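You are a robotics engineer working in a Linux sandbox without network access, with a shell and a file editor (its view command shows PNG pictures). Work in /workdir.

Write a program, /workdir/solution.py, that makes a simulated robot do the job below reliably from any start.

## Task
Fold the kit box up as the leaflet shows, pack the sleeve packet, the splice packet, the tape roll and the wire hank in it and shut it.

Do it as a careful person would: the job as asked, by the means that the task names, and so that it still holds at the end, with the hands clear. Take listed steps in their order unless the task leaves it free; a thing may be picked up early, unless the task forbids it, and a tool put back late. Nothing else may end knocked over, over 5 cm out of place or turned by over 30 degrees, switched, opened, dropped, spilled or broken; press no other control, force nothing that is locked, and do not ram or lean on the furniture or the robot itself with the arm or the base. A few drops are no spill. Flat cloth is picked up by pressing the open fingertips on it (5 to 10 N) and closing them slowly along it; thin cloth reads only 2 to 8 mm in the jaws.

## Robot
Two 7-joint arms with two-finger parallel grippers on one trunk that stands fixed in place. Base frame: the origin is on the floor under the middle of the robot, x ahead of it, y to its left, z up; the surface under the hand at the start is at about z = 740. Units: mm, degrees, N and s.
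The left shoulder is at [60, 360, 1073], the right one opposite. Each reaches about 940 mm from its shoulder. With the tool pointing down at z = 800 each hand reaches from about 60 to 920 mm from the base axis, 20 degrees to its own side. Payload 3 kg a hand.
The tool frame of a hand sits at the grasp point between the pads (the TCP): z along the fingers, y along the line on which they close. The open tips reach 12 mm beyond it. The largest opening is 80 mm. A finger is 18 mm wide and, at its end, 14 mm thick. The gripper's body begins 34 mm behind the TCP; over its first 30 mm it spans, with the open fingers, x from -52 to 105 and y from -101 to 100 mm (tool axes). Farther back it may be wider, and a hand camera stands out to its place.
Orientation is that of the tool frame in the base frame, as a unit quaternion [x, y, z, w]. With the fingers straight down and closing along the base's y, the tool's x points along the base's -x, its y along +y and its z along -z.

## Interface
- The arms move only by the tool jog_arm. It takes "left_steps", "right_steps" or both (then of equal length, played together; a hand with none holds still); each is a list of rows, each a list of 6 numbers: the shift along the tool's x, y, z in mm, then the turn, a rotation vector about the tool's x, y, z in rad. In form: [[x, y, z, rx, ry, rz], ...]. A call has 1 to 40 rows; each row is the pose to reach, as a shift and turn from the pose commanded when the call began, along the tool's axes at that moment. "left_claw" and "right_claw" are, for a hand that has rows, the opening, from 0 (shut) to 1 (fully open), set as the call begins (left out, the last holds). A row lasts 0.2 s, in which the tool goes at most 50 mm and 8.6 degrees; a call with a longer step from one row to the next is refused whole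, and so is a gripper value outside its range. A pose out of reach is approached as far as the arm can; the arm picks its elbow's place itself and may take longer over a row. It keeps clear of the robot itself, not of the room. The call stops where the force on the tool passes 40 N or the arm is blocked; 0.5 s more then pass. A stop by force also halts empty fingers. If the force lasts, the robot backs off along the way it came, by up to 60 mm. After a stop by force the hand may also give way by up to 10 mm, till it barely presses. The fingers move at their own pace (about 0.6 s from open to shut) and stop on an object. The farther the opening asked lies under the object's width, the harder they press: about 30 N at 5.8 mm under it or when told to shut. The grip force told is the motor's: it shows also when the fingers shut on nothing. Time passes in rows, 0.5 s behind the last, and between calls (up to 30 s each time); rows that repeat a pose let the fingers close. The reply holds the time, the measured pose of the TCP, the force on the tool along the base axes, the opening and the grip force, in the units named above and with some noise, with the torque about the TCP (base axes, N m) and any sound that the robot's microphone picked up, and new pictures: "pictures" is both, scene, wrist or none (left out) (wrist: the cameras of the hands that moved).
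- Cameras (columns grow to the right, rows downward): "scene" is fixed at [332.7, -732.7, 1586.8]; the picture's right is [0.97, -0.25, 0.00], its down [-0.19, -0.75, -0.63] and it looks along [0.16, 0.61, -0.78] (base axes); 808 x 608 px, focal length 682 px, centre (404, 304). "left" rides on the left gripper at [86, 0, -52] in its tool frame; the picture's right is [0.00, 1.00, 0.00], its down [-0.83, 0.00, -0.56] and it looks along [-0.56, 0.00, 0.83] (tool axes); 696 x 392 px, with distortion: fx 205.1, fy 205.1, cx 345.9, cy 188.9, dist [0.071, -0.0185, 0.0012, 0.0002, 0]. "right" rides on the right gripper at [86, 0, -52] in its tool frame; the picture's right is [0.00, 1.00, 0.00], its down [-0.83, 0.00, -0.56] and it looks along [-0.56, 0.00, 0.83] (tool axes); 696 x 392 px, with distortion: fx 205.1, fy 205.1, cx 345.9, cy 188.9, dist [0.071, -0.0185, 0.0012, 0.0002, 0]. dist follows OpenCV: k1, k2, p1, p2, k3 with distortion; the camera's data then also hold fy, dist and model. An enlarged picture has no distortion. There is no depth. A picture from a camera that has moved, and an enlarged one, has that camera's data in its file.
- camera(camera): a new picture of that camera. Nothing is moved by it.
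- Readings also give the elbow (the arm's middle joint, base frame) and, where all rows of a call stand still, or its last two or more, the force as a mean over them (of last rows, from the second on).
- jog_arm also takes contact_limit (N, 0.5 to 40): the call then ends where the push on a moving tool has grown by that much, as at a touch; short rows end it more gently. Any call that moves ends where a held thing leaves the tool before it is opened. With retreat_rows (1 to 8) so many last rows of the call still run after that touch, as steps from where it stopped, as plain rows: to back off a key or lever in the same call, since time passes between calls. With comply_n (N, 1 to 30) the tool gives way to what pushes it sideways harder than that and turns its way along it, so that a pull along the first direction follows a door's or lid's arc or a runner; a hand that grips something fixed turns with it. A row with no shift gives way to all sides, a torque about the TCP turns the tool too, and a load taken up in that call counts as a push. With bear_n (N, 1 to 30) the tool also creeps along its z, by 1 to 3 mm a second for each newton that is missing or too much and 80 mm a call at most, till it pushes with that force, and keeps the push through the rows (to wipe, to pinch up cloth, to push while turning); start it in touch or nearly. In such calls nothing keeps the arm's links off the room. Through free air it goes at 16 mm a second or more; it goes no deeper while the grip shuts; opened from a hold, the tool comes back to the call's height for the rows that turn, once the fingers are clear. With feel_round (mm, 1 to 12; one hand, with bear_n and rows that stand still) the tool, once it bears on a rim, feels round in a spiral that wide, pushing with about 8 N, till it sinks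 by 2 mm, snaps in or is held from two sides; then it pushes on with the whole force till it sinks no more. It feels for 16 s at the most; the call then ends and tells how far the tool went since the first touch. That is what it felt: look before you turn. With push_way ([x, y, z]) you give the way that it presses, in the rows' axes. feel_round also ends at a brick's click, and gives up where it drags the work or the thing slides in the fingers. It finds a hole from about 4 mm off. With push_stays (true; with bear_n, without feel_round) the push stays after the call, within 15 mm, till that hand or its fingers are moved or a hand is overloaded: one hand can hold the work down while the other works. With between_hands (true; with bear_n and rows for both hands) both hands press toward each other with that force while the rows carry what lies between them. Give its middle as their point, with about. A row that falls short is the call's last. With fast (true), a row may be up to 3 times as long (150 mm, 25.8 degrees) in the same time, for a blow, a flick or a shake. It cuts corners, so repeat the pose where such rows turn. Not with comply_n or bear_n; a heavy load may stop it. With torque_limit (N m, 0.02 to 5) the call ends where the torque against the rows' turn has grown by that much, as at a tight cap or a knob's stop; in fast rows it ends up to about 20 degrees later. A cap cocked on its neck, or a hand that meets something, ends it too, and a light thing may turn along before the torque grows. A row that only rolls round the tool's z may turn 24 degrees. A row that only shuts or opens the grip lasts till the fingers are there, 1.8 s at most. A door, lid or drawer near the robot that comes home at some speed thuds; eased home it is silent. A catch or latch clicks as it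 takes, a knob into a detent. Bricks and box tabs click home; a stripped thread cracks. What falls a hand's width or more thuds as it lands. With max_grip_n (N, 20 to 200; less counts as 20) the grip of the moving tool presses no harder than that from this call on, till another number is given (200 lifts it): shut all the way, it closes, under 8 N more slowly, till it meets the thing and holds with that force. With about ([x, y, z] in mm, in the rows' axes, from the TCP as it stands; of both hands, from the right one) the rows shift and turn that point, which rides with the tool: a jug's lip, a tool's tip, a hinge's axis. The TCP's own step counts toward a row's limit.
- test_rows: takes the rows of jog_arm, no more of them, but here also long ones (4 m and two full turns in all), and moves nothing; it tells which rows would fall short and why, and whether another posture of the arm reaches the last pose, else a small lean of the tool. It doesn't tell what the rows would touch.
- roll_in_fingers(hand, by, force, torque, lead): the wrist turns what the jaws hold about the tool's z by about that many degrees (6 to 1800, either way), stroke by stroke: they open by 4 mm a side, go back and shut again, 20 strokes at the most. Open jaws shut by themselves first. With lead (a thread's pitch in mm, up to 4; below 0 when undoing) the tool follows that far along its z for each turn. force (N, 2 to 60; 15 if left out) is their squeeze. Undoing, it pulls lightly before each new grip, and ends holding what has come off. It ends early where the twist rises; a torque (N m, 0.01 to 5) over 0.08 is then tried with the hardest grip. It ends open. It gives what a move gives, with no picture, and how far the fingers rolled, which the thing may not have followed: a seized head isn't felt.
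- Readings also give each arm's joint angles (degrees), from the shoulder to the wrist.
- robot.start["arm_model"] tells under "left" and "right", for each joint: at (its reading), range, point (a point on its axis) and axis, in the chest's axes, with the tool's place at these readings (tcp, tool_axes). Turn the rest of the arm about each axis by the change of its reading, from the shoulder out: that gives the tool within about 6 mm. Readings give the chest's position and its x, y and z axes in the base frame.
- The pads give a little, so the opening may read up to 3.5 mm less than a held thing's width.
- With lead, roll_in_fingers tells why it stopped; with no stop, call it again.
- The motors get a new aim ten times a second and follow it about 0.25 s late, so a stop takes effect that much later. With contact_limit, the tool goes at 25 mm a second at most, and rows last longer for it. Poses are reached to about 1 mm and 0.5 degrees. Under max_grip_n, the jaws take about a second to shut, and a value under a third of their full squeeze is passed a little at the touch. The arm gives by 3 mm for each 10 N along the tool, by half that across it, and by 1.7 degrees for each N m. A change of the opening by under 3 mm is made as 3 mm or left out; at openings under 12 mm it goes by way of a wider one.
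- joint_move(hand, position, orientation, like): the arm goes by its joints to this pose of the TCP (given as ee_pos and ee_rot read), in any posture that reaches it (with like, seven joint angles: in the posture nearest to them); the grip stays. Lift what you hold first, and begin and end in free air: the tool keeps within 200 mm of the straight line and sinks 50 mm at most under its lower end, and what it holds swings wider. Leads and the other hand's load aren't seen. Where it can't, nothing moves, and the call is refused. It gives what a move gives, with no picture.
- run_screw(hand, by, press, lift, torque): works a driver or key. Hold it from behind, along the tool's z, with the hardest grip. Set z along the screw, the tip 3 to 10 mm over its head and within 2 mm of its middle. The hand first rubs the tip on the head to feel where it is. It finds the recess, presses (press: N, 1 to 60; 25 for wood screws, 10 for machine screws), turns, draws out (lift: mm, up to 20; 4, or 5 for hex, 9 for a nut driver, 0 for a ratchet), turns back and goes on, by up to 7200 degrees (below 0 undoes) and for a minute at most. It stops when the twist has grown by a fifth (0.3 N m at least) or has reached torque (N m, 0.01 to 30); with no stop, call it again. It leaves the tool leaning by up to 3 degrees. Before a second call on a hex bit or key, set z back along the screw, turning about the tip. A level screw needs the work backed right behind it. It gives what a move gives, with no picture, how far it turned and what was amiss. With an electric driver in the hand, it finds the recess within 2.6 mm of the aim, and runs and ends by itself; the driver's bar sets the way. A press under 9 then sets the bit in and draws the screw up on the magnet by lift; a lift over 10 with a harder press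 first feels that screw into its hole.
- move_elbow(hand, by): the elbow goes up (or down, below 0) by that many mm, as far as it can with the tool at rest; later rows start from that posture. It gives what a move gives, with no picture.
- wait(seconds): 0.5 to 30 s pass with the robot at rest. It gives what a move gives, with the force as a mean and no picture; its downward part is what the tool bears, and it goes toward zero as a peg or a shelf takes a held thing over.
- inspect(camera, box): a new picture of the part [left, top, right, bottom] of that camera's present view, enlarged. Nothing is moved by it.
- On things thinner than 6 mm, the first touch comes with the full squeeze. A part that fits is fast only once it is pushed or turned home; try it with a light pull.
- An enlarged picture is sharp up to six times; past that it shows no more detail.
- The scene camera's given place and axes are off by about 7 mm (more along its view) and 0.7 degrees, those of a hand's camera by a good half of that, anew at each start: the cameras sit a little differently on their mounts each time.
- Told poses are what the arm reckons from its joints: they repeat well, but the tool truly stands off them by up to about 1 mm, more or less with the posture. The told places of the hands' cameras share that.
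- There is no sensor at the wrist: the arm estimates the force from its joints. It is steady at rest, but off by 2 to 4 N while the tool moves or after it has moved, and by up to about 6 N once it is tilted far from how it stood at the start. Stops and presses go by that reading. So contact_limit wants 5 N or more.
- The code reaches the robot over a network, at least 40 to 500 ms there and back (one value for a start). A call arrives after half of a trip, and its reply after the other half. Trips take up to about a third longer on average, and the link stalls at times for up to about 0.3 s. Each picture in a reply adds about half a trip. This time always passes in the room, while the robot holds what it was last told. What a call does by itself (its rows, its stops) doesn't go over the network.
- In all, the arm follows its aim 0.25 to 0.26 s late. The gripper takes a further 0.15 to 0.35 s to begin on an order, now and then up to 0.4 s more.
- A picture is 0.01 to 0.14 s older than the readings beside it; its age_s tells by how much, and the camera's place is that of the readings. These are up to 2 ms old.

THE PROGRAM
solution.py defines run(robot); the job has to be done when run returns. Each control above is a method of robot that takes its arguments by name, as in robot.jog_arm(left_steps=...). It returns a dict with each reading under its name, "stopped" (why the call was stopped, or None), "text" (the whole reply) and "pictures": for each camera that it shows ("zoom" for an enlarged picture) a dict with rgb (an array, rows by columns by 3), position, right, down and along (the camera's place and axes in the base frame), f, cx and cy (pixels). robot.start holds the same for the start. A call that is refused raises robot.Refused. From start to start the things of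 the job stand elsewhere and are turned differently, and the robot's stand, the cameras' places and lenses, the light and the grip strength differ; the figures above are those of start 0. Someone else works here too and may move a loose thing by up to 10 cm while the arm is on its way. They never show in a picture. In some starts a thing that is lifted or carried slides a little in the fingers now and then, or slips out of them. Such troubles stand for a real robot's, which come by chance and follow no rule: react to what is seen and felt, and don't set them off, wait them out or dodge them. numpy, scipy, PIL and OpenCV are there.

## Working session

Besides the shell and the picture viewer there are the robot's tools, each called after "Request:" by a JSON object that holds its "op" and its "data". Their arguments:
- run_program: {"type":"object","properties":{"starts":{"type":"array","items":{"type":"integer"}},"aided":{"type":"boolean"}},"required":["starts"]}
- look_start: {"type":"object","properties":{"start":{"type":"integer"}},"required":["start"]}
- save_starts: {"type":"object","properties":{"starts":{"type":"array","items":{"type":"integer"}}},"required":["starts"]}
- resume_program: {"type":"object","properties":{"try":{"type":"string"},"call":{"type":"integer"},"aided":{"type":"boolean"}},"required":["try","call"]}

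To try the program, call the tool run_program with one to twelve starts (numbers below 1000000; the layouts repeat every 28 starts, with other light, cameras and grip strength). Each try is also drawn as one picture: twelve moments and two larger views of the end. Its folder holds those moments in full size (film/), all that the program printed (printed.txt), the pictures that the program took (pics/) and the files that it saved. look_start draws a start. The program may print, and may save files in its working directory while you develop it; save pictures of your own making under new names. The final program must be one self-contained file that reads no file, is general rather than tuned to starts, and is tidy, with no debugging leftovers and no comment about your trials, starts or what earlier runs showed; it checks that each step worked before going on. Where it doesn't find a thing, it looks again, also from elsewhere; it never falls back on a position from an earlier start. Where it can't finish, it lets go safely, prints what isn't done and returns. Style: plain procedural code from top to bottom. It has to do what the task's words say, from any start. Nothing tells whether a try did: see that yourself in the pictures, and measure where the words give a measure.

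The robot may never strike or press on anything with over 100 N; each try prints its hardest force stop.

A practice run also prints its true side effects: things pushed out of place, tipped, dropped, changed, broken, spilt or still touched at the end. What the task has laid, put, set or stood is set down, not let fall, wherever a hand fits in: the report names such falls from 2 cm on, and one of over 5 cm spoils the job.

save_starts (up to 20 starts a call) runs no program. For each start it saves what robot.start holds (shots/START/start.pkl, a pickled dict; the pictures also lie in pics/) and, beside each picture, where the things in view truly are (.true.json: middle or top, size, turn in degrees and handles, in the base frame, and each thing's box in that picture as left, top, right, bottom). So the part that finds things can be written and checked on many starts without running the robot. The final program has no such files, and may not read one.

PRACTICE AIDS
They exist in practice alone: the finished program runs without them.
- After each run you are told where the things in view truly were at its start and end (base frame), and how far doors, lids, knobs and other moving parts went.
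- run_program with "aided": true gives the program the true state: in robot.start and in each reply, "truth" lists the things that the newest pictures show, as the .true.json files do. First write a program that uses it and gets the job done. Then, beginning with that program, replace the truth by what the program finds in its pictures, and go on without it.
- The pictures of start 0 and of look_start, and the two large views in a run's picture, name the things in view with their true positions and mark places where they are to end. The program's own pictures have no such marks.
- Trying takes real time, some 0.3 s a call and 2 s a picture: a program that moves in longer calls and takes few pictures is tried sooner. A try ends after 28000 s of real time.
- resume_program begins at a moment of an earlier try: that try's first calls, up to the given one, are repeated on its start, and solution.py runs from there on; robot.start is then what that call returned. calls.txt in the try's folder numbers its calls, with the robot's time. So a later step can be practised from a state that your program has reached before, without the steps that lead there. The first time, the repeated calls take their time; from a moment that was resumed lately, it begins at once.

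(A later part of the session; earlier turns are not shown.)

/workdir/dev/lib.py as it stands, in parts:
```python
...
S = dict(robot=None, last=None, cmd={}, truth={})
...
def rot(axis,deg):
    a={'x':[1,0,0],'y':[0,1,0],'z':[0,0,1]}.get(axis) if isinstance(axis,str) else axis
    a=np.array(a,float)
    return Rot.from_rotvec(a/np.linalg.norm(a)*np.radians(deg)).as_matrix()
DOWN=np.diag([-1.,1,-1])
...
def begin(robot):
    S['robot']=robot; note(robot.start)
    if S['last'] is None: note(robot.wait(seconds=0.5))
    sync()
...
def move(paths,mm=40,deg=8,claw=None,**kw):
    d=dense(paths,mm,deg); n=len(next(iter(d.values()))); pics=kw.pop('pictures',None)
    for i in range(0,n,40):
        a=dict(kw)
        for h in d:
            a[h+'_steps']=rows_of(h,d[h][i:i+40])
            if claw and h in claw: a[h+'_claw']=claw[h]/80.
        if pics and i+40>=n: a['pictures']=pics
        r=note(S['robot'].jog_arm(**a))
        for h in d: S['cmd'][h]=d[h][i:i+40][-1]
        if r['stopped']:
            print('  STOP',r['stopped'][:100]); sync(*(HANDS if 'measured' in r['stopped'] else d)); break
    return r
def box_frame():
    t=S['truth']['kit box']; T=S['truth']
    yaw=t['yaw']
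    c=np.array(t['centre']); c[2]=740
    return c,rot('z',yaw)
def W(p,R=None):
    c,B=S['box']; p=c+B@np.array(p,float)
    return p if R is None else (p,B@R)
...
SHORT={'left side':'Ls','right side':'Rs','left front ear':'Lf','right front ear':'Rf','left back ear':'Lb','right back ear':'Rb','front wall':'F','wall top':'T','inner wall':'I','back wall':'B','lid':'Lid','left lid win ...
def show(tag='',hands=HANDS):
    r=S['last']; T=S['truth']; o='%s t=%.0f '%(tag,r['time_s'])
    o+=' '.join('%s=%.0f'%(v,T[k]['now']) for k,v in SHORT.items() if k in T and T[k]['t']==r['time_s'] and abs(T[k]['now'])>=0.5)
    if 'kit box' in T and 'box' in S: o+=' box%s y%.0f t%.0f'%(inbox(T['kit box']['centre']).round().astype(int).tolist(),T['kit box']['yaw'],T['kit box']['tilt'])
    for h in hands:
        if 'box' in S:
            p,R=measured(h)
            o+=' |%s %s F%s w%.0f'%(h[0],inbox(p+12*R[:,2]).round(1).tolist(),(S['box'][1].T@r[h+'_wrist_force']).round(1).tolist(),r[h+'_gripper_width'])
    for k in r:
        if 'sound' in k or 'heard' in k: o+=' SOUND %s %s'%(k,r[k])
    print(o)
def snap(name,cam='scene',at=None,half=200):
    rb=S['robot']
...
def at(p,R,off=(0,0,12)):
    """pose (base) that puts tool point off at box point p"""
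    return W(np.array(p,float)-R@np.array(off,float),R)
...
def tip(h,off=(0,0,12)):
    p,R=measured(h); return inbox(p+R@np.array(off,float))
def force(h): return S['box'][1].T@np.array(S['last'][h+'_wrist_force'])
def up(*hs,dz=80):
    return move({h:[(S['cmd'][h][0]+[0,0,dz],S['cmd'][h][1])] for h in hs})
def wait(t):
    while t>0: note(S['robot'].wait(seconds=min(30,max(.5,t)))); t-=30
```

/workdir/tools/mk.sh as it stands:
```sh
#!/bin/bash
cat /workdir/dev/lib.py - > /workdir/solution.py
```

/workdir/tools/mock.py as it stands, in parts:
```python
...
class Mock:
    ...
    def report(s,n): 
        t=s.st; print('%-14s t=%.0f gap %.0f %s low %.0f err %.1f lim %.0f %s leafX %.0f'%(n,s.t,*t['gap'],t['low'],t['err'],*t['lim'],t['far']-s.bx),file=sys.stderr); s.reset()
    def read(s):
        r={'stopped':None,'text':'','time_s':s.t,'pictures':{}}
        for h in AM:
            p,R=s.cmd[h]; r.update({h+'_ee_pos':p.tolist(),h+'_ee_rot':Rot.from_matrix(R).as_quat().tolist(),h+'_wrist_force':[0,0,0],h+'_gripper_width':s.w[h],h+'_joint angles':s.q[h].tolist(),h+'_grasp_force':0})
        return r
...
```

View /workdir/view/leaf.png

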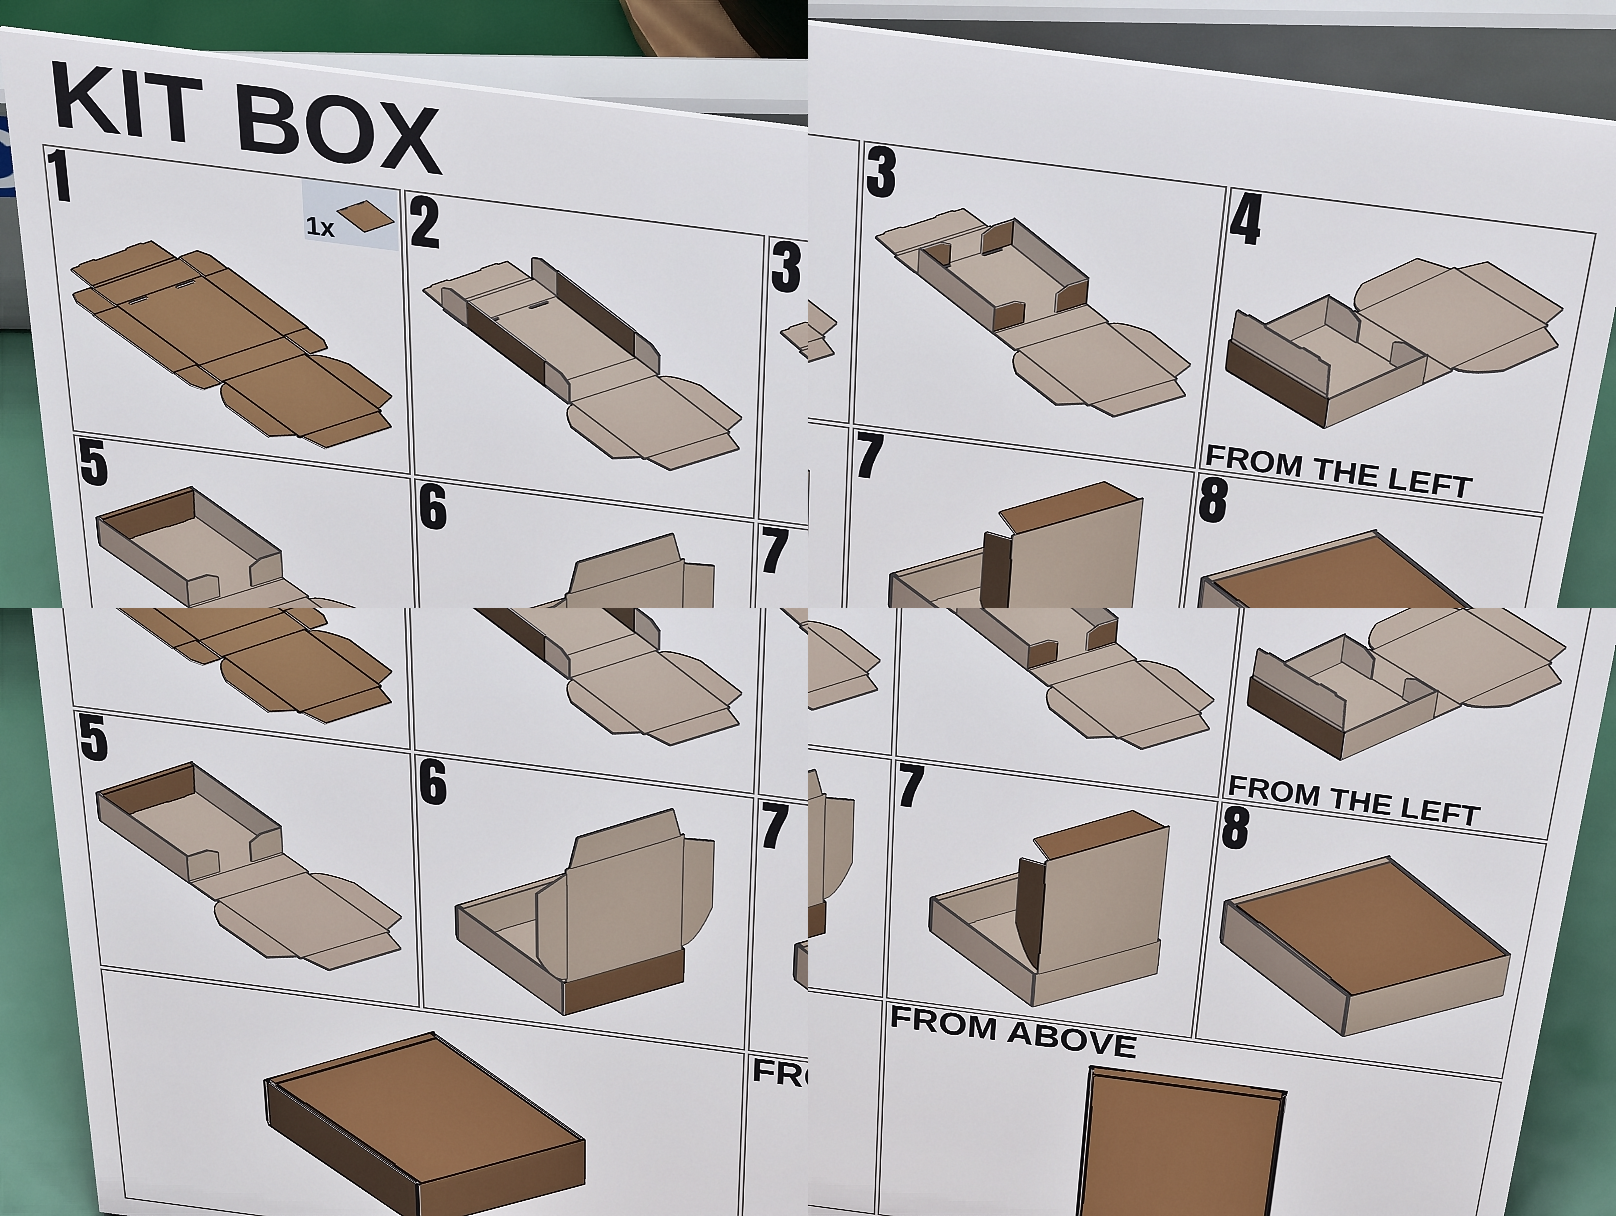

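```bash
cd /workdir && python - <<'E'
s=open('dev/lib.py').read()
s=s.replace("""        if r['stopped']:
            print('  STOP'""","""        for k in r:
            if 'out of reach' in k: print('  SHORT',k[:6],r[k])
        if r['stopped']:
            print('  STOP'""")
open('dev/lib.py','w').write(s)
E
cat > dev/st2.py <<'E'
F,K='right','left'
RF=rot('z',90)@DOWN; RK=rot('z',-90)@DOWN
def cs(d): return np.cos(np.radians(d)),np.sin(np.radians(d))
def press(h,xy,R,z0=3,want=22,off=(0,0,12)):
    """put the fingertips on the card and lean on it"""
    low=min((R@np.array([sx*9,0,0]))[2] for sx in (-1,1))
    z=z0-low
    move({h:[at((*xy,z+4),R,off)]},mm=12)
    f0=force(h)[2]; z-=3
    move({h:[at((*xy,z),R,off)]},mm=1.2)
    for i in range(4):
        f=force(h)[2]-f0
        if f>want-3: break
        z-=min(4,(want-f)*.3); move({h:[at((*xy,z),R,off)]},mm=1.2)
def side_path(s,R,y,phis,hx=91.5,w=80):
    """pad corner poses; phis: list of (phi, radius, inward shift, down shift)"""
    sg=np.sign((R@[0,1,0])[0])*s; out=[]
    for ph,r,dx,dz in phis:
        c,n=cs(ph); out.append(at((s*(hx+r*c+1.5*n-dx),y,max(.3,1.5+r*n-1.5*c-dz)),R,(0,sg*w/2,12)))
    return out
def lift_side(s):
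    R=rot('y',2.2*s)@RF; y=-45; sg=np.sign((R@[0,1,0])[0])*s; off=(0,sg*40,12)
    move({F:[at((s*152,y,60),R,off)]},mm=30,claw={F:80})
    move({F:[at((s*152,y,5),R,off)]},mm=15)
    move({F:[at((s*152,y,.3),R,off)]},mm=1.5); show('down',[F])
    move({F:[at((s*139,y,.3),R,off)]},mm=2); show('touch',[F])
    hx=abs(tip(F,off)[0])-53.5
    for rng in ([3,6,10],[15,20,25],[30,35,40],[45,50,55],[60,65]):
        move({F:side_path(s,R,y,[(p,np.interp(p,[0,60],[47.5,50]),0,0) for p in rng],hx)},mm=5); show('arc%d'%rng[-1],[F])
    move({F:side_path(s,R,y,[(55,51,0,0),(40,52,0,0),(40,62,0,0),(60,75,0,0)],hx)},mm=8); show('off',[F])
def stage2a():
    Rk=rot('x',-14)@RK
    move({K:[at((0,45,200),Rk),at((0,45,40),Rk)],F:[at((-110,-100,200),RF),at((-110,-60,80),RF)]},claw={K:80,F:80})
    press(K,(0,45),Rk); show('held')
    lift_side(-1); lift_side(1)
    up(F,K,dz=70); show('2a')
def stage2b():
    Rf=rot('x',14)@RF; Rk=rot('x',-14)@RK
    job={F:(-1,Rf,-28),K:(1,Rk,28)}
    def go(ph,**k): return move({h:side_path(*job[h],ph) for h in job},**k)
    go([(18,53.5,-8,-60)],mm=30); go([(18,53.5,-8,12)],mm=15); show('beside')
    go([(p,53.5,2,12) for p in (18,25,32,40,50,60)],mm=6); show('60')
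    go([(70,53.5,1,12),(80,53.5,1,12),(90,42,1,0),(105,42,1,0),(120,42,1,0),(135,42,1,0)],mm=6); show('135')
    snap('135',at=W((0,0,0)),half=250)
    for t in (2,10,20,30,60):
        wait(t)
        go([(p,42,0,0) for p in (120,105,90,70,55)],mm=8); show('rest after %d'%t,[])
        go([(p,42,1,0) for p in (70,90,105,120,135)],mm=8); show('again',[])
    go([(p,42,0,0) for p in (120,105,90,70,55)],mm=8)
    up(F,K,dz=70); show('2b')
E
(cat dev/st2.py; cat <<'E'
def run(robot):
    begin(robot); S['box']=box_frame()
    stage2a(); S['box']=box_frame(); stage2b()
E
) | tools/mk.sh; cat > tools/dry.py <<'E'
import sys,re,numpy as np
sys.path.insert(0,'/workdir/tools'); import mock
src=open('/workdir/solution.py').read(); g={}; exec(src,g)
bx=float(sys.argv[1]); m=mock.Mock(); m.bx=bx
g['begin'](m); B=(np.array([bx,-70,740.]),np.eye(3)); g['S']['box']=B; g['box_frame']=lambda:B
g['show']=lambda tag='',h=None: m.report(tag); g['snap']=lambda *a,**k:None
for st in sys.argv[2:]: eval(st,g)
E
python tools/dry.py 568 'stage2a()' 'stage2b()' 2>&1 | head -24
```

```text
held           t=14 gap 7 l5/l6@1.15 low 7 err 0.1 lim 27 r4 leafX 84
down           t=18 gap 9 l5/l6@10.3 low 7 err 0.0 lim 29 r4 leafX 84
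touch          t=20 gap 5 l5/l6@11.6 low 7 err 0.0 lim 33 r4 leafX 84
arc10          t=22 gap 2 l5/l6@12.3 low 7 err 0.0 lim 35 r4 leafX 84
arc25          t=23 gap 2 l5/l6@13.2 low 7 err 0.0 lim 35 r4 leafX 84
arc40          t=25 gap 2 l5/l6@14.2 low 7 err 0.0 lim 35 r4 leafX 84
arc55          t=26 gap 1 l5/l6@15.0 low 7 err 0.0 lim 36 r4 leafX 84
arc65          t=27 gap 6 l5/l6@16.0 low 7 err 0.0 lim 37 r4 leafX 84
off            t=30 gap 4 l5/l6@17.3 low 7 err 0.1 lim 33 r4 leafX 84
down           t=35 gap 13 l5/l6@18.0 low 7 err 0.2 lim 39 r4 leafX 186
touch          t=38 gap 33 body/black@21.6 low 7 err 0.0 lim 50 r2 leafX 184
arc10          t=39 gap 33 body/black@22.0 low 7 err 0.0 lim 52 r2 leafX 170
arc25          t=41 gap 34 body/black@23.0 low 7 err 0.0 lim 54 r2 leafX 159
arc40          t=42 gap 35 body/black@24.0 low 7 err 0.0 lim 56 r2 leafX 147
arc55          t=43 gap 36 body/black@25.0 low 7 err 0.0 lim 58 r2 leafX 133
arc65          t=45 gap 36 body/black@26.0 low 7 err 0.0 lim 61 r2 leafX 118
off            t=47 gap 35 body/black@27.3 low 7 err 0.1 lim 57 r2 leafX 139
2a             t=49 gap 40 body/black@28.0 low 42 err 0.0 lim 54 l6 leafX 93
beside         t=53 gap 3 l5/l6@29.3 low 25 err 0.2 lim 28 r4 leafX 183
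60             t=56 gap 13 l5/l6@31.11 low 25 err 0.1 lim 32 r4 leafX 178
135            t=59 gap 1 l5/l6@32.6 low 53 err 0.1 lim 35 r4 leafX 125
rest after 2   t=64 gap 2 l5/l6@33.3 low 56 err 0.1 lim 35 r4 leafX 129
again          t=67 gap 5 l5/l6@34.3 low 53 err 0.1 lim 35 r4 leafX 122
rest after 10  t=79 gap 1 l5/l6@35.3 low 56 err 0.1 lim 35 r4 leafX 129
```

```bash
cd /workdir && python - <<'E'
s=open('dev/st2.py').read()
s=s.replace("R=rot('y',2.2*s)@RF; y=-45; sg=np.sign((R@[0,1,0])[0])*s; off=(0,sg*40,12)","R=rot('y',2.2*s)@rot('x',9)@RF; y=-52; sg=np.sign((R@[0,1,0])[0])*s; off=(9,sg*40,12)")
s=s.replace("R,(0,sg*w/2,12)))","R,(9,sg*w/2,12)))")
s=s.replace("Rf=rot('x',14)@RF; Rk=rot('x',-14)@RK\n    job={F:(-1,Rf,-28),K:(1,Rk,28)}","Rf=rot('x',15)@RF; Rk=rot('x',-15)@RK\n    job={F:(1,Rf,-36),K:(-1,Rk,36)}")
open('dev/st2.py','w').write(s)
E
(cat dev/st2.py; cat <<'E'
def run(robot):
    begin(robot); S['box']=box_frame()
    stage2a(); S['box']=box_frame(); stage2b()
E
) | tools/mk.sh; python tools/dry.py 568 'stage2a()' 'stage2b()' 2>&1 | head -22 | awk 'NR<3||NR==7||NR==11||NR>17'
```

```text
held           t=14 gap 7 l5/l6@1.15 low 7 err 0.1 lim 27 r4 leafX 84
down           t=18 gap 18 l5/l6@10.3 low 7 err 0.0 lim 27 r4 leafX 84
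arc55          t=26 gap 17 l5/l6@15.0 low 7 err 0.0 lim 32 r4 leafX 84
touch          t=38 gap 39 black/body@21.3 low 7 err 0.0 lim 50 r2 leafX 186
2a             t=49 gap 48 black/fing@28.0 low 42 err 0.0 lim 54 l6 leafX 95
beside         t=52 gap 39 body/black@29.0 low 26 err 0.0 lim 41 l6 leafX 182
60             t=55 gap 42 body/body@31.9 low 26 err 0.1 lim 41 l6 leafX 177
135            t=59 gap 14 black/body@32.11 low 53 err 0.1 lim 48 l6 leafX 124
rest after 2   t=63 gap 14 black/body@33.0 low 56 err 0.1 lim 47 l6 leafX 128
```

```bash
cd /workdir && sed -i 's/F:\[at((-110,-100,200),RF),at((-110,-60,80),RF)\]/F:[at((-110,-120,200),RF),at((-110,-70,80),rot("x",9)@RF)]/' dev/st2.py && (cat dev/st2.py; cat <<'E'
def run(robot):
    begin(robot); S['box']=box_frame()
    stage2a(); S['box']=box_frame(); stage2b()
E
) | tools/mk.sh; python tools/dry.py 568 'stage2a()' 2>&1 | head -2
```

```text
held           t=14 gap 33 l5/l6@1.15 low 7 err 0.1 lim 24 r4 leafX 84
down           t=18 gap 11 l5/l6@9.3 low 7 err 0.0 lim 26 r4 leafX 84
```

Request:
{"op": "run_program", "data": {"starts": [22], "aided": true}}

```text
start 22: the program ran to its end; ended at 205 s after 49 calls; force stops 0; side effects: none; picture: runs/019_start22/film.png
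truly, at the start (base frame, mm): kit box middle [568.0, -83.0, 741.0], turned -4.0 degrees; sleeve packet middle [850.0, -406.0, 750.0], turned 152.0 degrees; kit box inside top [568.0, -81.0, 743.0], turned -4.0 degrees; splice packet middle [564.0, -400.0, 750.0], turned 131.0 degrees; tape roll middle [736.0, 341.0, 749.0], turned 98.0 degrees; wire hank middle [493.0, 312.0, 750.0], turned 74.0 degrees; kit box lid flap middle [590.0, 271.0, 741.0], turned to 0.0 degrees (shut 90.0, open 0.0); kit box right lid wing middle [691.0, 155.0, 741.0], turned to 0.0 degrees (shut 90.0, open 0.0); kit box lid middle [583.0, 158.0, 741.0], turned to 0.0 degrees (shut 90.0, open 0.0); kit box inner wall middle [557.0, -265.0, 741.0], turned to 0.0 degrees (shut 90.0, open 0.0); kit box wall top middle [559.0, -236.0, 741.0], turned to -0.0 degrees (shut 90.0, open 0.0); kit box front wall middle [561.0, -206.0, 741.0], turned to -0.0 degrees (shut 90.0, open 0.0); kit box left lid wing middle [476.0, 168.0, 741.0], turned to 0.0 degrees (shut 90.0, open 0.0); kit box left front ear middle [443.0, -198.0, 741.0], turned to -0.0 degrees (shut 90.0, open 0.0); kit box back wall middle [576.0, 40.0, 741.0], turned to -0.0 degrees (shut 90.0, open 0.0); kit box right back ear middle [694.0, 32.0, 741.0], turned to 0.0 degrees (shut 90.0, open 0.0)
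truly, at the end (base frame, mm): kit box middle [568.0, -83.0, 742.0], turned -4.0 degrees; sleeve packet middle [850.0, -406.0, 750.0], turned 152.0 degrees; kit box inside top [568.0, -82.0, 743.0], turned -4.0 degrees; splice packet middle [564.0, -400.0, 750.0], turned 131.0 degrees; tape roll middle [736.0, 341.0, 749.0], turned 98.0 degrees; wire hank middle [493.0, 312.0, 750.0], turned 74.0 degrees; kit box right side middle [686.0, -91.0, 742.0], turned to 0.0 degrees (shut 90.0, open 0.0); kit box left side middle [450.0, -75.0, 742.0], turned to 1.1 degrees (shut 90.0, open 0.0); kit box right front ear middle [678.0, -214.0, 742.0], turned to 0.0 degrees (shut 90.0, open 0.0); kit box left back ear middle [459.0, 47.0, 742.0], turned to 0.0 degrees (shut 90.0, open 0.0); kit box front wall middle [560.0, -206.0, 742.0], turned to 0.0 degrees (shut 90.0, open 0.0); kit box back wall middle [576.0, 40.0, 741.0], turned to -0.0 degrees (shut 90.0, open 0.0); kit box wall top middle [558.0, -236.0, 742.0], turned to -0.0 degrees (shut 90.0, open 0.0); kit box right back ear middle [694.0, 31.0, 742.0], turned to 0.0 degrees (shut 90.0, open 0.0); kit box left front ear middle [442.0, -198.0, 742.0], turned to 0.0 degrees (shut 90.0, open 0.0); kit box inner wall middle [556.0, -266.0, 742.0], turned to -0.0 degrees (shut 90.0, open 0.0)
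truly, parts that move: kit box lid flap turns from 90 (shut) to 0 (open) degrees: 0 at the start, 0 to 0 on the way, 0 at the end; kit box right lid wing turns from 90 (shut) to 0 (open) degrees: 0 at the start, 0 to 0 on the way, 0 at the end; kit box lid turns from 90 (shut) to 0 (open) degrees: 0 at the start, 0 to 0 on the way, 0 at the end; kit box inner wall turns from 90 (shut) to 0 (open) degrees: 0 at the start, 0 to 0 on the way, -0 at the end; kit box wall top turns from 90 (shut) to 0 (open) degrees: -0 at the start, -0 to -0 on the way, -0 at the end; kit box front wall turns from 90 (shut) to 0 (open) degrees: -0 at the start, -0 to -0 on the way, 0 at the end; kit box left lid wing turns from 90 (shut) to 0 (open) degrees: 0 at the start, 0 to 0 on the way, 0 at the end; kit box left front ear turns from 90 (shut) to 0 (open) degrees: -0 at the start, -0 to -0 on the way, 0 at the end
r [-110.8, -70.1, 80.0] F[2.1, -0.3, 0.4] w80
down t=13  box[1, 0, 1] y-4 t0 |r [-112.6, -42.9, 4.1] F[0.3, 0.0, 0.1] w80
touch t=15  box[2, -1, 1] y-3 t0 |r [-101.9, -43.2, 3.3] F[-5.2, -2.2, 2.3] w80
arc10 t=16 Ls=1 box[4, 0, 1] y-3 t0 |r [-96.0, -42.7, 11.2] F[-0.2, -1.2, -1.6] w80
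arc25 t=17 Ls=1 box[4, 0, 1] y-3 t0 |r [-93.6, -42.5, 24.0] F[0.4, -0.9, 0.5] w80
arc40 t=19 Ls=1 box[4, 0, 1] y-3 t0 |r [-87.3, -42.5, 35.0] F[-0.0, -1.0, -0.2] w80
arc55 t=20 Ls=1 box[4, 0, 1] y-3 t0 |r [-78.6, -43.1, 44.8] F[-0.3, -1.2, -1.1] w80
arc65 t=21 Ls=1 box[4, 0, 1] y-3 t0 |r [-70.7, -43.0, 49.0] F[0.4, -1.5, -1.2] w80
off t=23 Ls=1 box[4, 0, 1] y-3 t0 |r [-87.5, -43.2, 68.7] F[0.8, -1.0, -0.4] w80
down t=28 Ls=1 box[4, 0, 1] y-3 t0 |r [111.6, -43.0, 3.5] F[0.4, -0.9, -0.9] w80
touch t=30 Ls=1 Rs=2 box[0, -1, 1] y-4 t0 |r [104.0, -45.7, 5.1] F[12.2, -2.2, -1.0] w80
arc10 t=31 Ls=1 box[0, -1, 1] y-4 t0 |r [97.7, -42.9, 11.4] F[-0.2, -0.6, -0.4] w80
arc25 t=32 Ls=1 box[0, -1, 1] y-4 t0 |r [94.7, -42.6, 23.8] F[-0.2, -1.0, -2.0] w80
arc40 t=34 Ls=1 box[0, -1, 1] y-4 t0 |r [88.7, -43.0, 35.1] F[1.3, -1.4, -1.8] w80
arc55 t=35 Ls=1 box[0, -1, 1] y-4 t0 |r [79.9, -42.5, 45.0] F[-0.3, -0.7, 0.1] w80
arc65 t=36 Ls=1 box[0, -1, 1] y-4 t0 |r [72.9, -42.6, 49.1] F[-1.5, -0.6, -0.8] w80
off t=39 Ls=1 box[0, -1, 1] y-4 t0 |r [88.9, -42.9, 68.3] F[0.4, -0.7, -1.2] w80
2a t=40 Ls=1 box[0, 0, 2] y-4 t0 |l [-0.3, 45.0, 66.0] F[2.2, -0.7, -1.1] w80 |r [88.8, -42.9, 138.7] F[1.9, -0.8, -0.3] w80
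beside t=43 Ls=1 box[0, 0, 2] y-4 t0 |l [-111.5, 27.3, 6.9] F[1.0, -0.0, 0.4] w80 |r [110.6, -27.5, 6.8] F[-2.2, -0.2, -0.1] w80
60 t=46 Ls=1 box[0, 0, 2] y-4 t0 |l [-77.9, 26.9, 37.7] F[1.7, 0.3, -3.1] w80 |r [77.4, -26.9, 37.1] F[0.4, -1.4, -1.1] w80
  SHORT left h row 11 (row 11: the arm would meet the other arm; short by 6.0 mm and 0.0 degrees)
135 t=48 Ls=1 box[0, 0, 2] y-4 t0 |l [-31.1, 27.7, 40.2] F[0.4, 0.0, 0.4] w80 |r [25.6, -27.4, 38.1] F[0.6, -0.1, -0.7] w80
rest after 2 t=54 Ls=1 box[0, 0, 2] y-4 t0
again t=57 Ls=1 box[0, 0, 2] y-4 t0
rest after 10 t=71 Ls=1 box[0, 0, 2] y-4 t0
again t=73 Ls=1 box[0, 0, 2] y-4 t0
rest after 20 t=96 Ls=1 box[0, 0, 2] y-4 t0
again t=99 Ls=1 box[0, 0, 2] y-4 t0
rest after 30 t=132 Ls=1 box[0, 0, 2] y-4 t0
again t=135 Ls=1 box[0, 0, 2] y-4 t0
rest after 60 t=199 Ls=1 box[0, 0, 2] y-4 t0
again t=201 Ls=1 box[0, 0, 2] y-4 t0
2b t=205 Ls=1 box[0, 0, 2] y-4 t0 |l [-85.7, 28.1, 113.3] F[0.9, -0.3, -2.5] w80 |r [81.2, -27.7, 109.9] F[1.7, -0.6, -1.8] w80
```

```bash
cd /workdir && head -3 runs/019_start22/printed.txt; for r in 008 009 010 012 013 014 015 016; do echo "== $r"; head -30 runs/${r}_*/printed.txt | cut -c1-150; done | head -130
```

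```text
held t=9  box[0, 0, 1] y-4 t0 |l [0.4, 45.2, 5.0] F[-4.6, 3.3, 17.7] w80 |r [-110.8, -70.1, 80.0] F[2.1, -0.3, 0.4] w80
down t=13  box[1, 0, 1] y-4 t0 |r [-112.6, -42.9, 4.1] F[0.3, 0.0, 0.1] w80
touch t=15  box[2, -1, 1] y-3 t0 |r [-101.9, -43.2, 3.3] F[-5.2, -2.2, 2.3] w80
== 008
held t=5  box[1, 0, 1] y-4 t0 |l [-29.8, 39.8, 4.8] F[-3.9, 2.8, 14.6] w80
drag t=7  box[-27, -3, 1] y-5 t0 |l [-66.0, 40.0, 4.9] F[5.9, 1.3, 10.2] w79
drag t=8  box[-27, -3, 1] y-5 t0 |l [-66.0, 39.9, 4.7] F[-4.0, 4.2, 21.4] w79
in t=14  box[0, 0, 1] y-5 t0 |r [-103.8, -72.2, 1.1] F[-0.5, -0.1, 0.3] w80
up t=16 Ls=12 box[1, 0, 1] y-5 t0 |r [-102.3, -72.9, 17.1] F[-2.9, -0.4, -4.3] w80
a20 t=18 Ls=23 box[4, 1, 1] y-4 t0 |r [-96.1, -73.3, 26.8] F[-3.6, -2.1, -2.7] w80
a45 t=21 Ls=43 box[4, 1, 1] y-4 t0 |r [-86.7, -73.0, 42.7] F[-3.8, -1.6, -4.0] w80
 back10 t=24 Ls=21 box[4, 1, 1] y-4 t0 |r [-96.1, -72.7, 21.4] F[-1.6, -0.1, 0.7] w80
a90 t=27 Ls=61 Rb=1 B=1 box[11, 9, 4] y1 t1 |r [-60.0, -72.3, 55.9] F[-10.0, -3.6, -3.9] w80
 back30 t=31 Ls=28 Rb=1 box[8, 8, 1] y0 t0 |r [-91.6, -72.5, 34.8] F[-0.2, -0.2, 1.1] w80
a120 t=35 Ls=27 Rb=1 box[7, 8, 1] y0 t0 |r [-34.5, -72.7, 51.8] F[-0.9, -0.4, 1.2] w80
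 back60 t=39 Ls=27 Rb=1 box[7, 8, 1] y0 t0 |r [-76.1, -72.8, 51.0] F[2.6, 0.3, 0.8] w80
w t=49 Ls=27 Rb=1 box[7, 8, 1] y0 t0 |r [-76.1, -72.8, 51.0] F[2.4, 0.3, 0.8] w80
== 009
drag t=9  box[-26, -3, 1] y-5 t0 |l [-66.2, 20.0, 4.5] F[-6.5, 5.9, 30.8] w80
in t=13  box[1, 0, 1] y-5 t0 |r [-103.5, -61.6, -1.3] F[-1.8, -1.4, -1.4] w80
  STOP stopped in row 5 (left hand): the force on the tool passed its limit at 43 N (the readings are from after the stop); the commanded pose is now 
a45 t=15  box[2, 0, 1] y-5 t0 |r [-102.5, -61.0, 15.9] F[-0.3, 0.5, 0.8] w80
 back15 t=17  box[2, 0, 2] y-5 t0 |r [-104.2, -61.4, 12.2] F[1.0, -0.6, 1.2] w80
a90 t=20  box[2, 0, 1] y-5 t0 |r [-53.2, -61.8, 49.9] F[-0.5, -0.9, -0.8] w80
 back35 t=23  box[2, 0, 1] y-5 t0 |r [-96.8, -61.1, 28.5] F[1.2, -0.4, 0.7] w80
  STOP stopped in row 9 (left hand): the arm was blocked (hand on something outside); the commanded pose is now the measured one
a120 t=25  box[2, 0, 2] y-5 t0 |r [-55.4, -61.9, 50.0] F[1.7, -0.2, -0.5] w80
 back45 t=29  box[2, 0, 2] y-5 t0 |r [-91.3, -61.1, 35.3] F[0.5, -0.9, 0.9] w80
a150 t=33  box[2, 0, 2] y-5 t0 |r [-16.7, -61.4, 30.5] F[0.5, -0.4, -0.9] w80
 back55 t=36  box[2, 0, 2] y-5 t0 |r [-85.0, -61.5, 41.1] F[-0.6, -0.8, -0.1] w80
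a170 t=40  box[2, 0, 2] y-5 t0 |r [-11.2, -61.1, 17.0] F[1.2, -0.8, 0.1] w80
 back60 t=44  box[2, 0, 2] y-5 t0 |r [-80.8, -61.5, 43.8] F[1.2, -0.7, -0.6] w80
a170 t=48  box[2, 0, 2] y-5 t0 |r [-11.1, -61.6, 17.1] F[0.3, -0.3, 1.3] w80
 back60 t=72  box[2, 0, 2] y-5 t0 |r [-80.7, -61.4, 43.5] F[0.6, -0.9, 0.4] w80
w t=83  box[2, 0, 2] y-5 t0 |r [-80.6, -61.5, 43.5] F[0.5, -0.9, 0.4] w80
w t=114  box[2, 0, 2] y-5 t0 |r [-80.6, -61.5, 43.5] F[0.5, -0.9, 0.3] w80
== 010
drag t=8  box[-26, -1, 1] y-5 t0 |l [12.1, 19.7, 4.7] F[-4.9, 4.9, 20.9] w80
in t=12 Ls=0 box[1, 0, 1] y-5 t0 |r [-103.1, -61.7, -1.5] F[-3.3, -0.2, -1.8] w80
a45 t=15 Ls=34 box[5, -1, 1] y-4 t0 |r [-90.9, -62.3, 35.1] F[-7.1, -4.1, 0.1] w80
 back15 t=17 Ls=13 box[5, -1, 1] y-4 t0 |r [-104.7, -61.5, 12.8] F[1.7, -0.8, 0.6] w80
a90 t=20 Ls=14 box[5, -1, 1] y-4 t0 |r [-54.0, -61.1, 50.8] F[0.7, -0.5, -1.0] w80
 back35 t=22 Ls=14 box[5, -1, 1] y-4 t0 |r [-96.9, -61.0, 28.8] F[0.0, 0.7, 0.0] w80
a120 t=26 Ls=14 box[5, -1, 1] y-4 t0 |r [-32.3, -61.7, 46.0] F[-0.9, -1.2, -0.4] w80
 back45 t=29 Ls=14 box[5, -1, 1] y-4 t0 |r [-91.4, -61.3, 36.1] F[0.8, -2.0, -0.2] w80
a150 t=34 Ls=14 box[5, -1, 1] y-4 t0 |r [-17.2, -61.5, 31.1] F[0.2, -1.1, 0.1] w80
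 back55 t=37 Ls=14 box[5, -1, 1] y-4 t0 |r [-84.8, -61.5, 41.5] F[1.4, 0.3, 0.0] w80
a170 t=41 Ls=14 box[4, -1, 1] y-4 t0 |r [-11.6, -61.5, 17.3] F[-0.6, -1.4, 0.0] w80
 back60 t=45 Ls=14 box[4, -1, 1] y-4 t0 |r [-81.1, -61.3, 43.4] F[1.2, -0.8, -0.6] w80
a170 t=49 Ls=14 box[4, -1, 1] y-4 t0 |r [-11.5, -61.5, 17.0] F[0.7, -0.3, 0.0] w80
 back60 t=74 Ls=14 box[4, -1, 1] y-4 t0 |r [-81.3, -61.7, 44.0] F[0.4, -2.3, -0.5] w80
w t=84 Ls=14 box[4, -1, 1] y-4 t0 |r [-81.2, -61.5, 44.1] F[0.4, -2.3, -0.5] w80
w t=115 Ls=14 box[4, -1, 1] y-4 t0 |r [-81.3, -61.5, 44.1] F[0.5, -2.3, -0.6] w80
== 012
held t=6  box[1, -1, 1] y-14 t0 |l [40.8, 39.8, 4.6] F[-7.9, 4.1, 18.6] w80
  STOP stopped in row 4 (right hand): the force on the tool passed its limit at 40 N (the readings are from after the stop); the commanded pose is now
outer0 3 push t=11  box[1, 0, 1] y-14 t0 |r [-165.8, -75.3, 0.3] F[1.5, 1.5, -0.4] w0
   lift t=12  box[1, 0, 1] y-14 t0 |r [-152.5, -74.8, 17.1] F[-0.5, 2.4, -1.4] w0
  STOP stopped in row 6 (right hand): the force on the tool passed its limit at 42 N (the readings are from after the stop); the commanded pose is now
outer0 6 push t=16  box[1, 0, 1] y-14 t0 |r [-157.9, -74.6, 0.0] F[-0.2, 1.2, -0.9] w0
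   lift t=18 Ls=1 box[3, 0, 2] y-13 t0 |r [-150.4, -74.5, 17.7] F[1.4, 1.0, -0.4] w0
pad2 3 push t=22 Ls=0 box[2, 0, 1] y-13 t0 |r [-102.6, -74.3, 1.8] F[-2.4, 0.7, 6.2] w80
   lift t=23 Ls=0 box[3, 1, 2] y-13 t0 |r [-99.1, -75.1, 18.7] F[-0.1, -0.2, -2.0] w80
pad2 6 push t=27  box[5, 1, 1] y-12 t0 |r [-99.1, -75.2, 1.7] F[-0.7, 0.9, 2.6] w80
   lift t=29  box[5, 1, 2] y-12 t0 |r [-95.9, -75.2, 18.8] F[0.1, 0.4, -2.5] w80
held t=35  box[5, 1, 2] y-12 t0 |l [-39.0, 39.4, 4.9] F[-0.3, 0.5, -0.9] w80
pad2 3 push t=40  box[-1, 0, 1] y-12 t0 |r [102.8, -75.3, 1.6] F[3.4, -0.9, 4.8] w80
   lift t=41  box[-2, 1, 2] y-12 t0 |r [98.6, -75.0, 18.3] F[1.6, 1.5, -2.5] w80
pad2 6 push t=45  box[-3, 0, 1] y-13 t0 |r [100.0, -75.2, 1.7] F[5.0, 0.0, 3.9] w80
   lift t=47  box[-5, 1, 2] y-13 t0 |r [95.7, -75.2, 18.5] F[1.3, 0.1, -0.5] w80
outer0 3 push t=50  box[0, 0, 2] y-13 t0 |r [157.3, -75.7, 0.0] F[4.7, -0.7, 2.5] w0
   lift t=52  box[-2, 1, 2] y-14 t0 |r [152.9, -75.0, 17.1] F[1.5, 0.9, -1.7] w0
outer0 6 push t=56  box[-3, 1, 2] y-14 t0 |r [154.0, -75.5, -0.1] F[5.7, 0.8, 3.4] w0
   lift t=58  box[-6, 2, 2] y-14 t0 |r [150.4, -75.4, 16.6] F[1.5, 1.6, -0.6] w0
== 013
held t=6  box[1, -1, 1] y-14 t0 |l [40.8, 39.8, 4.6] F[-7.9, 4.1, 18.6] w80
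  STOP stopped in row 6 (right hand): the force on the tool passed its limit at 40 N (the readings are from
outer0 3 push t=11  box[1, 0, 1] y-14 t0 |r [-161.8, -74.6, 0.2] F[-0.1, 1.0, -0.5] w0
   lift t=13  box[1, 0, 1] y-14 t0 |r [-153.5, -75.1, 16.9] F[-0.1, 1.0, -1.0] w0
outer0 6 push t=17  box[4, 1, 1] y-13 t0 |r [-154.2, -75.5, 0.1] F[-4.3, -1.1, 6.4] w0
   lift t=19  box[5, 1, 1] y-13 t0 |r [-150.5, -74.6, 17.2] F[0.3, 1.3, -2.0] w0
pad2 3 push t=24  box[2, -1, 1] y-13 t0 |r [-102.7, -74.3, 1.8] F[-2.6, 1.0, 6.8] w80
   lift t=26  box[2, -1, 1] y-12 t0 |r [-98.6, -75.1, 18.4] F[-0.4, 1.0, -0.5] w80
pad2 6 push t=30  box[5, 2, 1] y-12 t0 |r [-99.8, -74.8, 1.9] F[-4.1, 0.4, 5.4] w80
   lift t=32 Ls=1 box[5, 1, 1] y-11 t0 |r [-95.4, -74.6, 18.9] F[0.2, 1.3, -2.9] w80
held t=38 Ls=1 box[6, 1, 1] y-11 t0 |l [-38.5, 39.5, 4.7] F[-6.1, 3.4, 20.8] w80
pad2 3 push t=43 Ls=1 box[0, -1, 1] y-11 t0 |r [103.4, -75.0, 1.8] F[8.3, 0.9, -1.4] w80
   lift t=45 Ls=0 box[-1, -1, 1] y-12 t0 |r [98.6, -74.3, 19.0] F[1.7, 0.4, -1.0] w80
pad2 6 push t=49 Ls=0 Rs=1 box[-1, -1, 1] y-12 t0 |r [102.9, -76.6, 2.2] F[13.4, -1.5, -0.4] w80
   lift t=51 Ls=0 Rs=20 box[-1, -1, 1] y-13 t0 |r [98.9, -77.7, 20.0] F[11.4, -1.7, -4.2] w80
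a t=55 Ls=0 Rs=4 box[0, -1, 1] y-12 t0 |r [21.3, -74.7, 34.2] F[1.4, 0.7, 0.8] w80
 back after 0 t=57 Ls=0 Rs=4 box[0, -1, 1] y-12 t0
a t=60 Ls=0 Rs=4 box[0, -1, 1] y-12 t0 |r [21.3, -74.7, 34.4] F[2.1, 1.8, 1.2] w80
 back after 0 t=62 Ls=0 Rs=4 box[0, -1, 1] y-12 t0
a t=66 Ls=0 Rs=4 box[0, -1, 1] y-12 t0 |r [21.6, -74.9, 34.2] F[2.7, 1.8, 0.0] w80
 back after 3 t=72 Ls=0 Rs=4 box[0, -1, 1] y-12 t0
a t=75 Ls=0 Rs=4 box[0, -1, 1] y-12 t0 |r [20.9, -74.7, 34.2] F[1.9, -0.5, 0.2] w80
 back after 10 t=88 Ls=0 Rs=4 box[1, -1, 1] y-12 t0
a t=91 Ls=0 Rs=4 box[1, -1, 1] y-12 t0 |r [21.1, -75.0, 34.3] F[1.3, 1.3, 0.5] w80
 back after 30 t=125 Ls=0 Rs=4 box[1, -1, 1] y-12 t0
a t=128 Ls=0 Rs=4 box[1, -1, 1] y-12 t0 |r [20.9, -74.4, 34.1] F[-0.2, 1.3, 0.4] w80
 back after 60 t=192 Rs=4 box[1, -1, 1] y-12 t0
== 014
held t=6  box[2, 0, 1] y-14 t0 |l [40.9, 34.5, 4.9] F[-9.3, 3.1, 23.2] w80
tilt2 F6 v1 t=14 Ls=5 box[2, 0, 1] y-13 t0 |r [-101.9, -50.9, 6.4] F[-5.2, -0.2, -2.9] w80
tilt2 F9 v1 t=25 Ls=4 box[2, 0, 1] y-13 t0 |r [-102.1, -51.3, 5.3] F[-8.8, -1.1, -1.9] w80
tilt2 F9 v6 t=36 Ls=4 box[0, 0, 1] y-13 t0 |r [-103.9, -49.8, 5.7] F[-6.4, 1.0, -4.0] w80
tilt2 F12 v6 t=46 Ls=4 box[1, 0, 1] y-13 t0 |r [-103.3, -49.1, 5.2] F[-8.9, 1.5, -4.1] w80
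tilt4 F12 v1 t=57 Ls=4 box[1, 0, 1] y-12 t0 |r [-101.9, -51.3, 7.0] F[-11.0, 0.7, -1.8] w80
tilt4 F12 v6 t=67 Ls=3 box[1, 0, 1] y-12 t0 |r [-103.4, -50.5, 6.4] F[-9.0, 0.9, -1.2] w80
tilt6 F12 v2 t=77 Ls=5 box[2, 0, 1] y-11 t0 |r [-100.9, -51.2, 9.2] F[-8.9, 0.6, -1.8] w80
tilt8 F12 v2 t=88 Ls=1 box[0, 0, 1] y-11 t0 |r [-99.4, -50.3, 12.5] F[-0.9, 1.4, -0.9] w80
held t=101  box[-1, 0, 1] y-11 t0 |l [-39.2, 34.8, 4.9] F[-8.1, 4.9, 25.1] w80
tilt2 F6 v1 t=109 Rs=4 box[0, 0, 1] y-11 t0 |r [104.1, -51.4, 5.5] F[7.2, 0.8, -1.6] w80
tilt2 F9 v1 t=120 Rs=5 box[0, 0, 1] y-11 t0 |r [103.8, -50.5, 6.3] F[9.1, 1.6, -3.6] w80
tilt2 F9 v6 t=131 Rs=4 box[0, 0, 1] y-11 t0 |r [103.5, -50.3, 5.4] F[8.9, 1.9, -1.8] w80
tilt2 F12 v6 t=141 Rs=6 box[0, 0, 1] y-11 t0 |r [103.0, -51.0, 6.7] F[10.1, 0.3, -2.7] w80
tilt4 F12 v1 t=152 Rs=7 box[-1, -1, 1] y-12 t0 |r [101.8, -51.5, 10.0] F[11.1, 0.8, -3.2] w80
tilt4 F12 v6 t=163  box[0, 0, 1] y-12 t0 |r [94.5, -50.0, 10.2] F[2.3, 0.9, -1.4] w80
tilt6 F12 v2 t=173  box[0, 0, 1] y-11 t0 |r [92.3, -49.7, 12.5] F[1.2, 1.5, -1.3] w80
tilt8 F12 v2 t=185  box[0, 0, 1] y-12 t0 |r [95.6, -49.8, 13.1] F[2.5, 1.1, 0.0] w80
== 015
held t=6  box[2, 0, 1] y-14 t0 |l [40.9, 34.5, 4.9] F[-9.3, 3.1, 23.2] w80
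lift t=15  box[4, 0, 1] y-13 t0 |r [-72.8, -50.2, 42.7] F[-1.7, 0.4, -1.8] w80
['chest position: [-0.6, 0.0, 1073.1]', 'chest axes: [[1.0, 0.0, 0.0004], [0.0, 1.0, -0.0001], [-0.0004, 0.0001, 1.0]]']
a t=19  box[4, 0, 1] y-13 t0 |r [-19.9, -50.2, 33.5] F[1.0, 0.5, 0.7] w80
 back after 0 t=21  box[4, 0, 1] y-13 t0
a t=24  box[4, 0, 1] y-13 t0 |r [-19.5, -49.7, 34.1] F[-0.9, 0.1, 1.7] w80
 back after 0 t=27  box[4, 0, 1] y-13 t0
a t=30  box[4, 0, 1] y-13 t0 |r [-19.4, -49.6, 33.6] F[0.0, 0.8, 1.0] w80
 back after 3 t=36  box[4, 0, 1] y-13 t0
a t=39  box[4, 0, 1] y-13 t0 |r [-19.7, -49.6, 33.6] F[-0.4, 0.1, 1.4] w80
 back after 10 t=52  box[4, 0, 1] y-13 t0
```

```bash
cd /workdir && for r in 016 017; do echo "== $r"; head -24 runs/${r}_*/printed.txt | cut -c1-130; done; sed -n '/^def wait/,$p' runs/016_*/solution.py | tail -n +3
```

```text
== 016
pad z-1.5 0.6 t=14 Ls=5 box[2, 0, 1] y-13 t0 |r [-101.6, -41.2, 6.9] F[-6.6, -0.5, -4.5] w80
pad z-0.5 0.6 t=26 Ls=6 box[0, 0, 1] y-13 t0 |r [-103.8, -40.0, 6.9] F[-6.1, 1.8, -3.2] w80
pad z0.5 0.6 t=39 Ls=5 box[1, 0, 1] y-13 t0 |r [-103.2, -40.4, 6.9] F[-6.8, 0.1, -3.0] w80
pad z1.2 1.5 t=51 Ls=5 box[0, 0, 1] y-13 t0 |r [-103.3, -40.5, 6.8] F[-8.0, 0.7, -3.3] w80
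outer z-1.5 0.1 t=66 Ls=5 box[1, -1, 1] y-13 t0 |r [-164.4, -21.1, 5.1] F[-6.9, 3.6, -3.0] w14
outer z-0.5 0.3 t=78 Ls=5 box[0, 0, 1] y-13 t0 |r [-165.5, -20.2, 5.4] F[-6.7, 3.1, -2.7] w14
outer z0.5 0.8 t=90 Ls=5 box[0, 0, 1] y-13 t0 |r [-165.7, -20.1, 5.5] F[-5.8, 2.8, -3.9] w14
outer z1.2 1.7 t=102 Ls=4 box[0, 0, 1] y-13 t0 |r [-165.6, -19.9, 5.5] F[-8.1, 1.1, -1.4] w14
side z-1.5 0.1 t=119 Ls=5 box[0, 0, 1] y-12 t0 |r [-153.2, -0.2, 6.0] F[-7.5, 0.2, -2.2] w80
side z-0.5 0.5 t=128 Ls=1 box[0, 0, 1] y-13 t0 |r [-154.0, 0.4, 7.7] F[-1.9, 0.9, -1.3] w80
side z0.5 0.4 t=138 Ls=1 box[0, 0, 1] y-13 t0 |r [-150.6, -0.0, 6.9] F[0.8, 1.1, -0.5] w80
side z1.2 1.0 t=147 Ls=1 box[0, 0, 1] y-13 t0 |r [-158.0, -0.3, 6.8] F[-1.1, 0.8, -1.0] w80
  STOP stopped in row 4 (right hand): the force on the tool passed its limit at 40 N (the readings are from
side3 z-1.5 0.2 t=156 Ls=1 box[0, 0, 1] y-13 t0 |r [-171.2, 0.7, 0.6] F[-0.0, -0.4, 0.6] w80
side3 z-0.5 0.3 t=165 Ls=1 box[0, 0, 1] y-13 t0 |r [-167.0, 0.6, 6.8] F[0.4, 1.3, -0.1] w80
side3 z0.5 0.9 t=173 Ls=1 box[0, 0, 1] y-13 t0 |r [-160.7, -0.9, 7.4] F[-1.1, 1.8, -0.5] w80
side3 z1.2 1.3 t=182 Ls=1 box[0, 0, 1] y-12 t0 |r [-158.8, 0.9, 8.1] F[-0.1, 1.2, 0.0] w80
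== 017
held t=7  box[0, 0, 1] y-14 t0 |l [68.7, 19.8, 7.9] F[-1.2, 0.1, 0.2] w80
push t=10  box[0, 0, 1] y-14 t0 |r [-158.0, -19.8, 0.8] F[2.3, 1.5, 1.6] w80
lift t=12  box[0, 0, 1] y-14 t0 |r [-158.0, -19.8, 0.7] F[2.3, 1.6, 1.6] w80
a t=13  box[0, 0, 1] y-14 t0 |r [-158.0, -19.8, 0.8] F[2.2, 1.6, 1.6] w80
 back after 0 t=15  box[0, 0, 1] y-14 t0
a t=18  box[0, 0, 1] y-14 t0 |r [-157.9, -20.0, 0.7] F[0.7, 1.5, 0.6] w80
 back after 0 t=20  box[0, 0, 1] y-14 t0
a t=23  box[0, 0, 1] y-14 t0 |r [-157.8, -20.6, 0.6] F[-0.8, 0.5, 0.4] w80
 back after 3 t=30  box[0, 0, 1] y-14 t0
a t=32  box[0, 0, 1] y-14 t0 |r [-158.4, -20.0, 0.7] F[-0.5, 1.1, 0.3] w80
 back after 10 t=46  box[0, 0, 1] y-14 t0
a t=49  box[0, 0, 1] y-14 t0 |r [-158.1, -19.8, 0.4] F[-0.2, 0.0, 1.5] w80
 back after 30 t=82  box[0, 0, 1] y-14 t0
a t=85  box[0, 0, 1] y-14 t0 |r [-158.0, -19.7, 0.5] F[-0.4, 2.6, -0.4] w80
 back after 60 t=149  box[0, 0, 1] y-14 t0
held t=158  box[0, 0, 1] y-14 t0 |r [-198.6, -20.0, 15.5] F[-0.3, 0.8, 1.3] w80
push t=161  box[0, 0, 1] y-14 t0 |l [65.8, 22.0, 37.3] F[0.4, 1.1, -0.9] w80
lift t=165  box[0, 0, 1] y-14 t0 |l [46.3, 22.1, 77.9] F[-0.2, 1.2, -2.4] w80
a t=169  box[0, 0, 1] y-14 t0 |l [1.3, 22.0, 78.5] F[-0.4, 0.5, -1.5] w80
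 back after 0 t=172  box[0, 0, 1] y-14 t0
a t=175  box[0, 0, 1] y-14 t0 |l [1.4, 21.9, 78.9] F[0.7, 1.9, -1.1] w80
 back after 10 t=188  box[0, 0, 1] y-14 t0
a t=191  box[0, 0, 1] y-14 t0 |l [1.1, 21.6, 78.8] F[0.1, -0.3, -0.5] w80
 back after 30 t=225  box[0, 0, 1] y-14 t0
```

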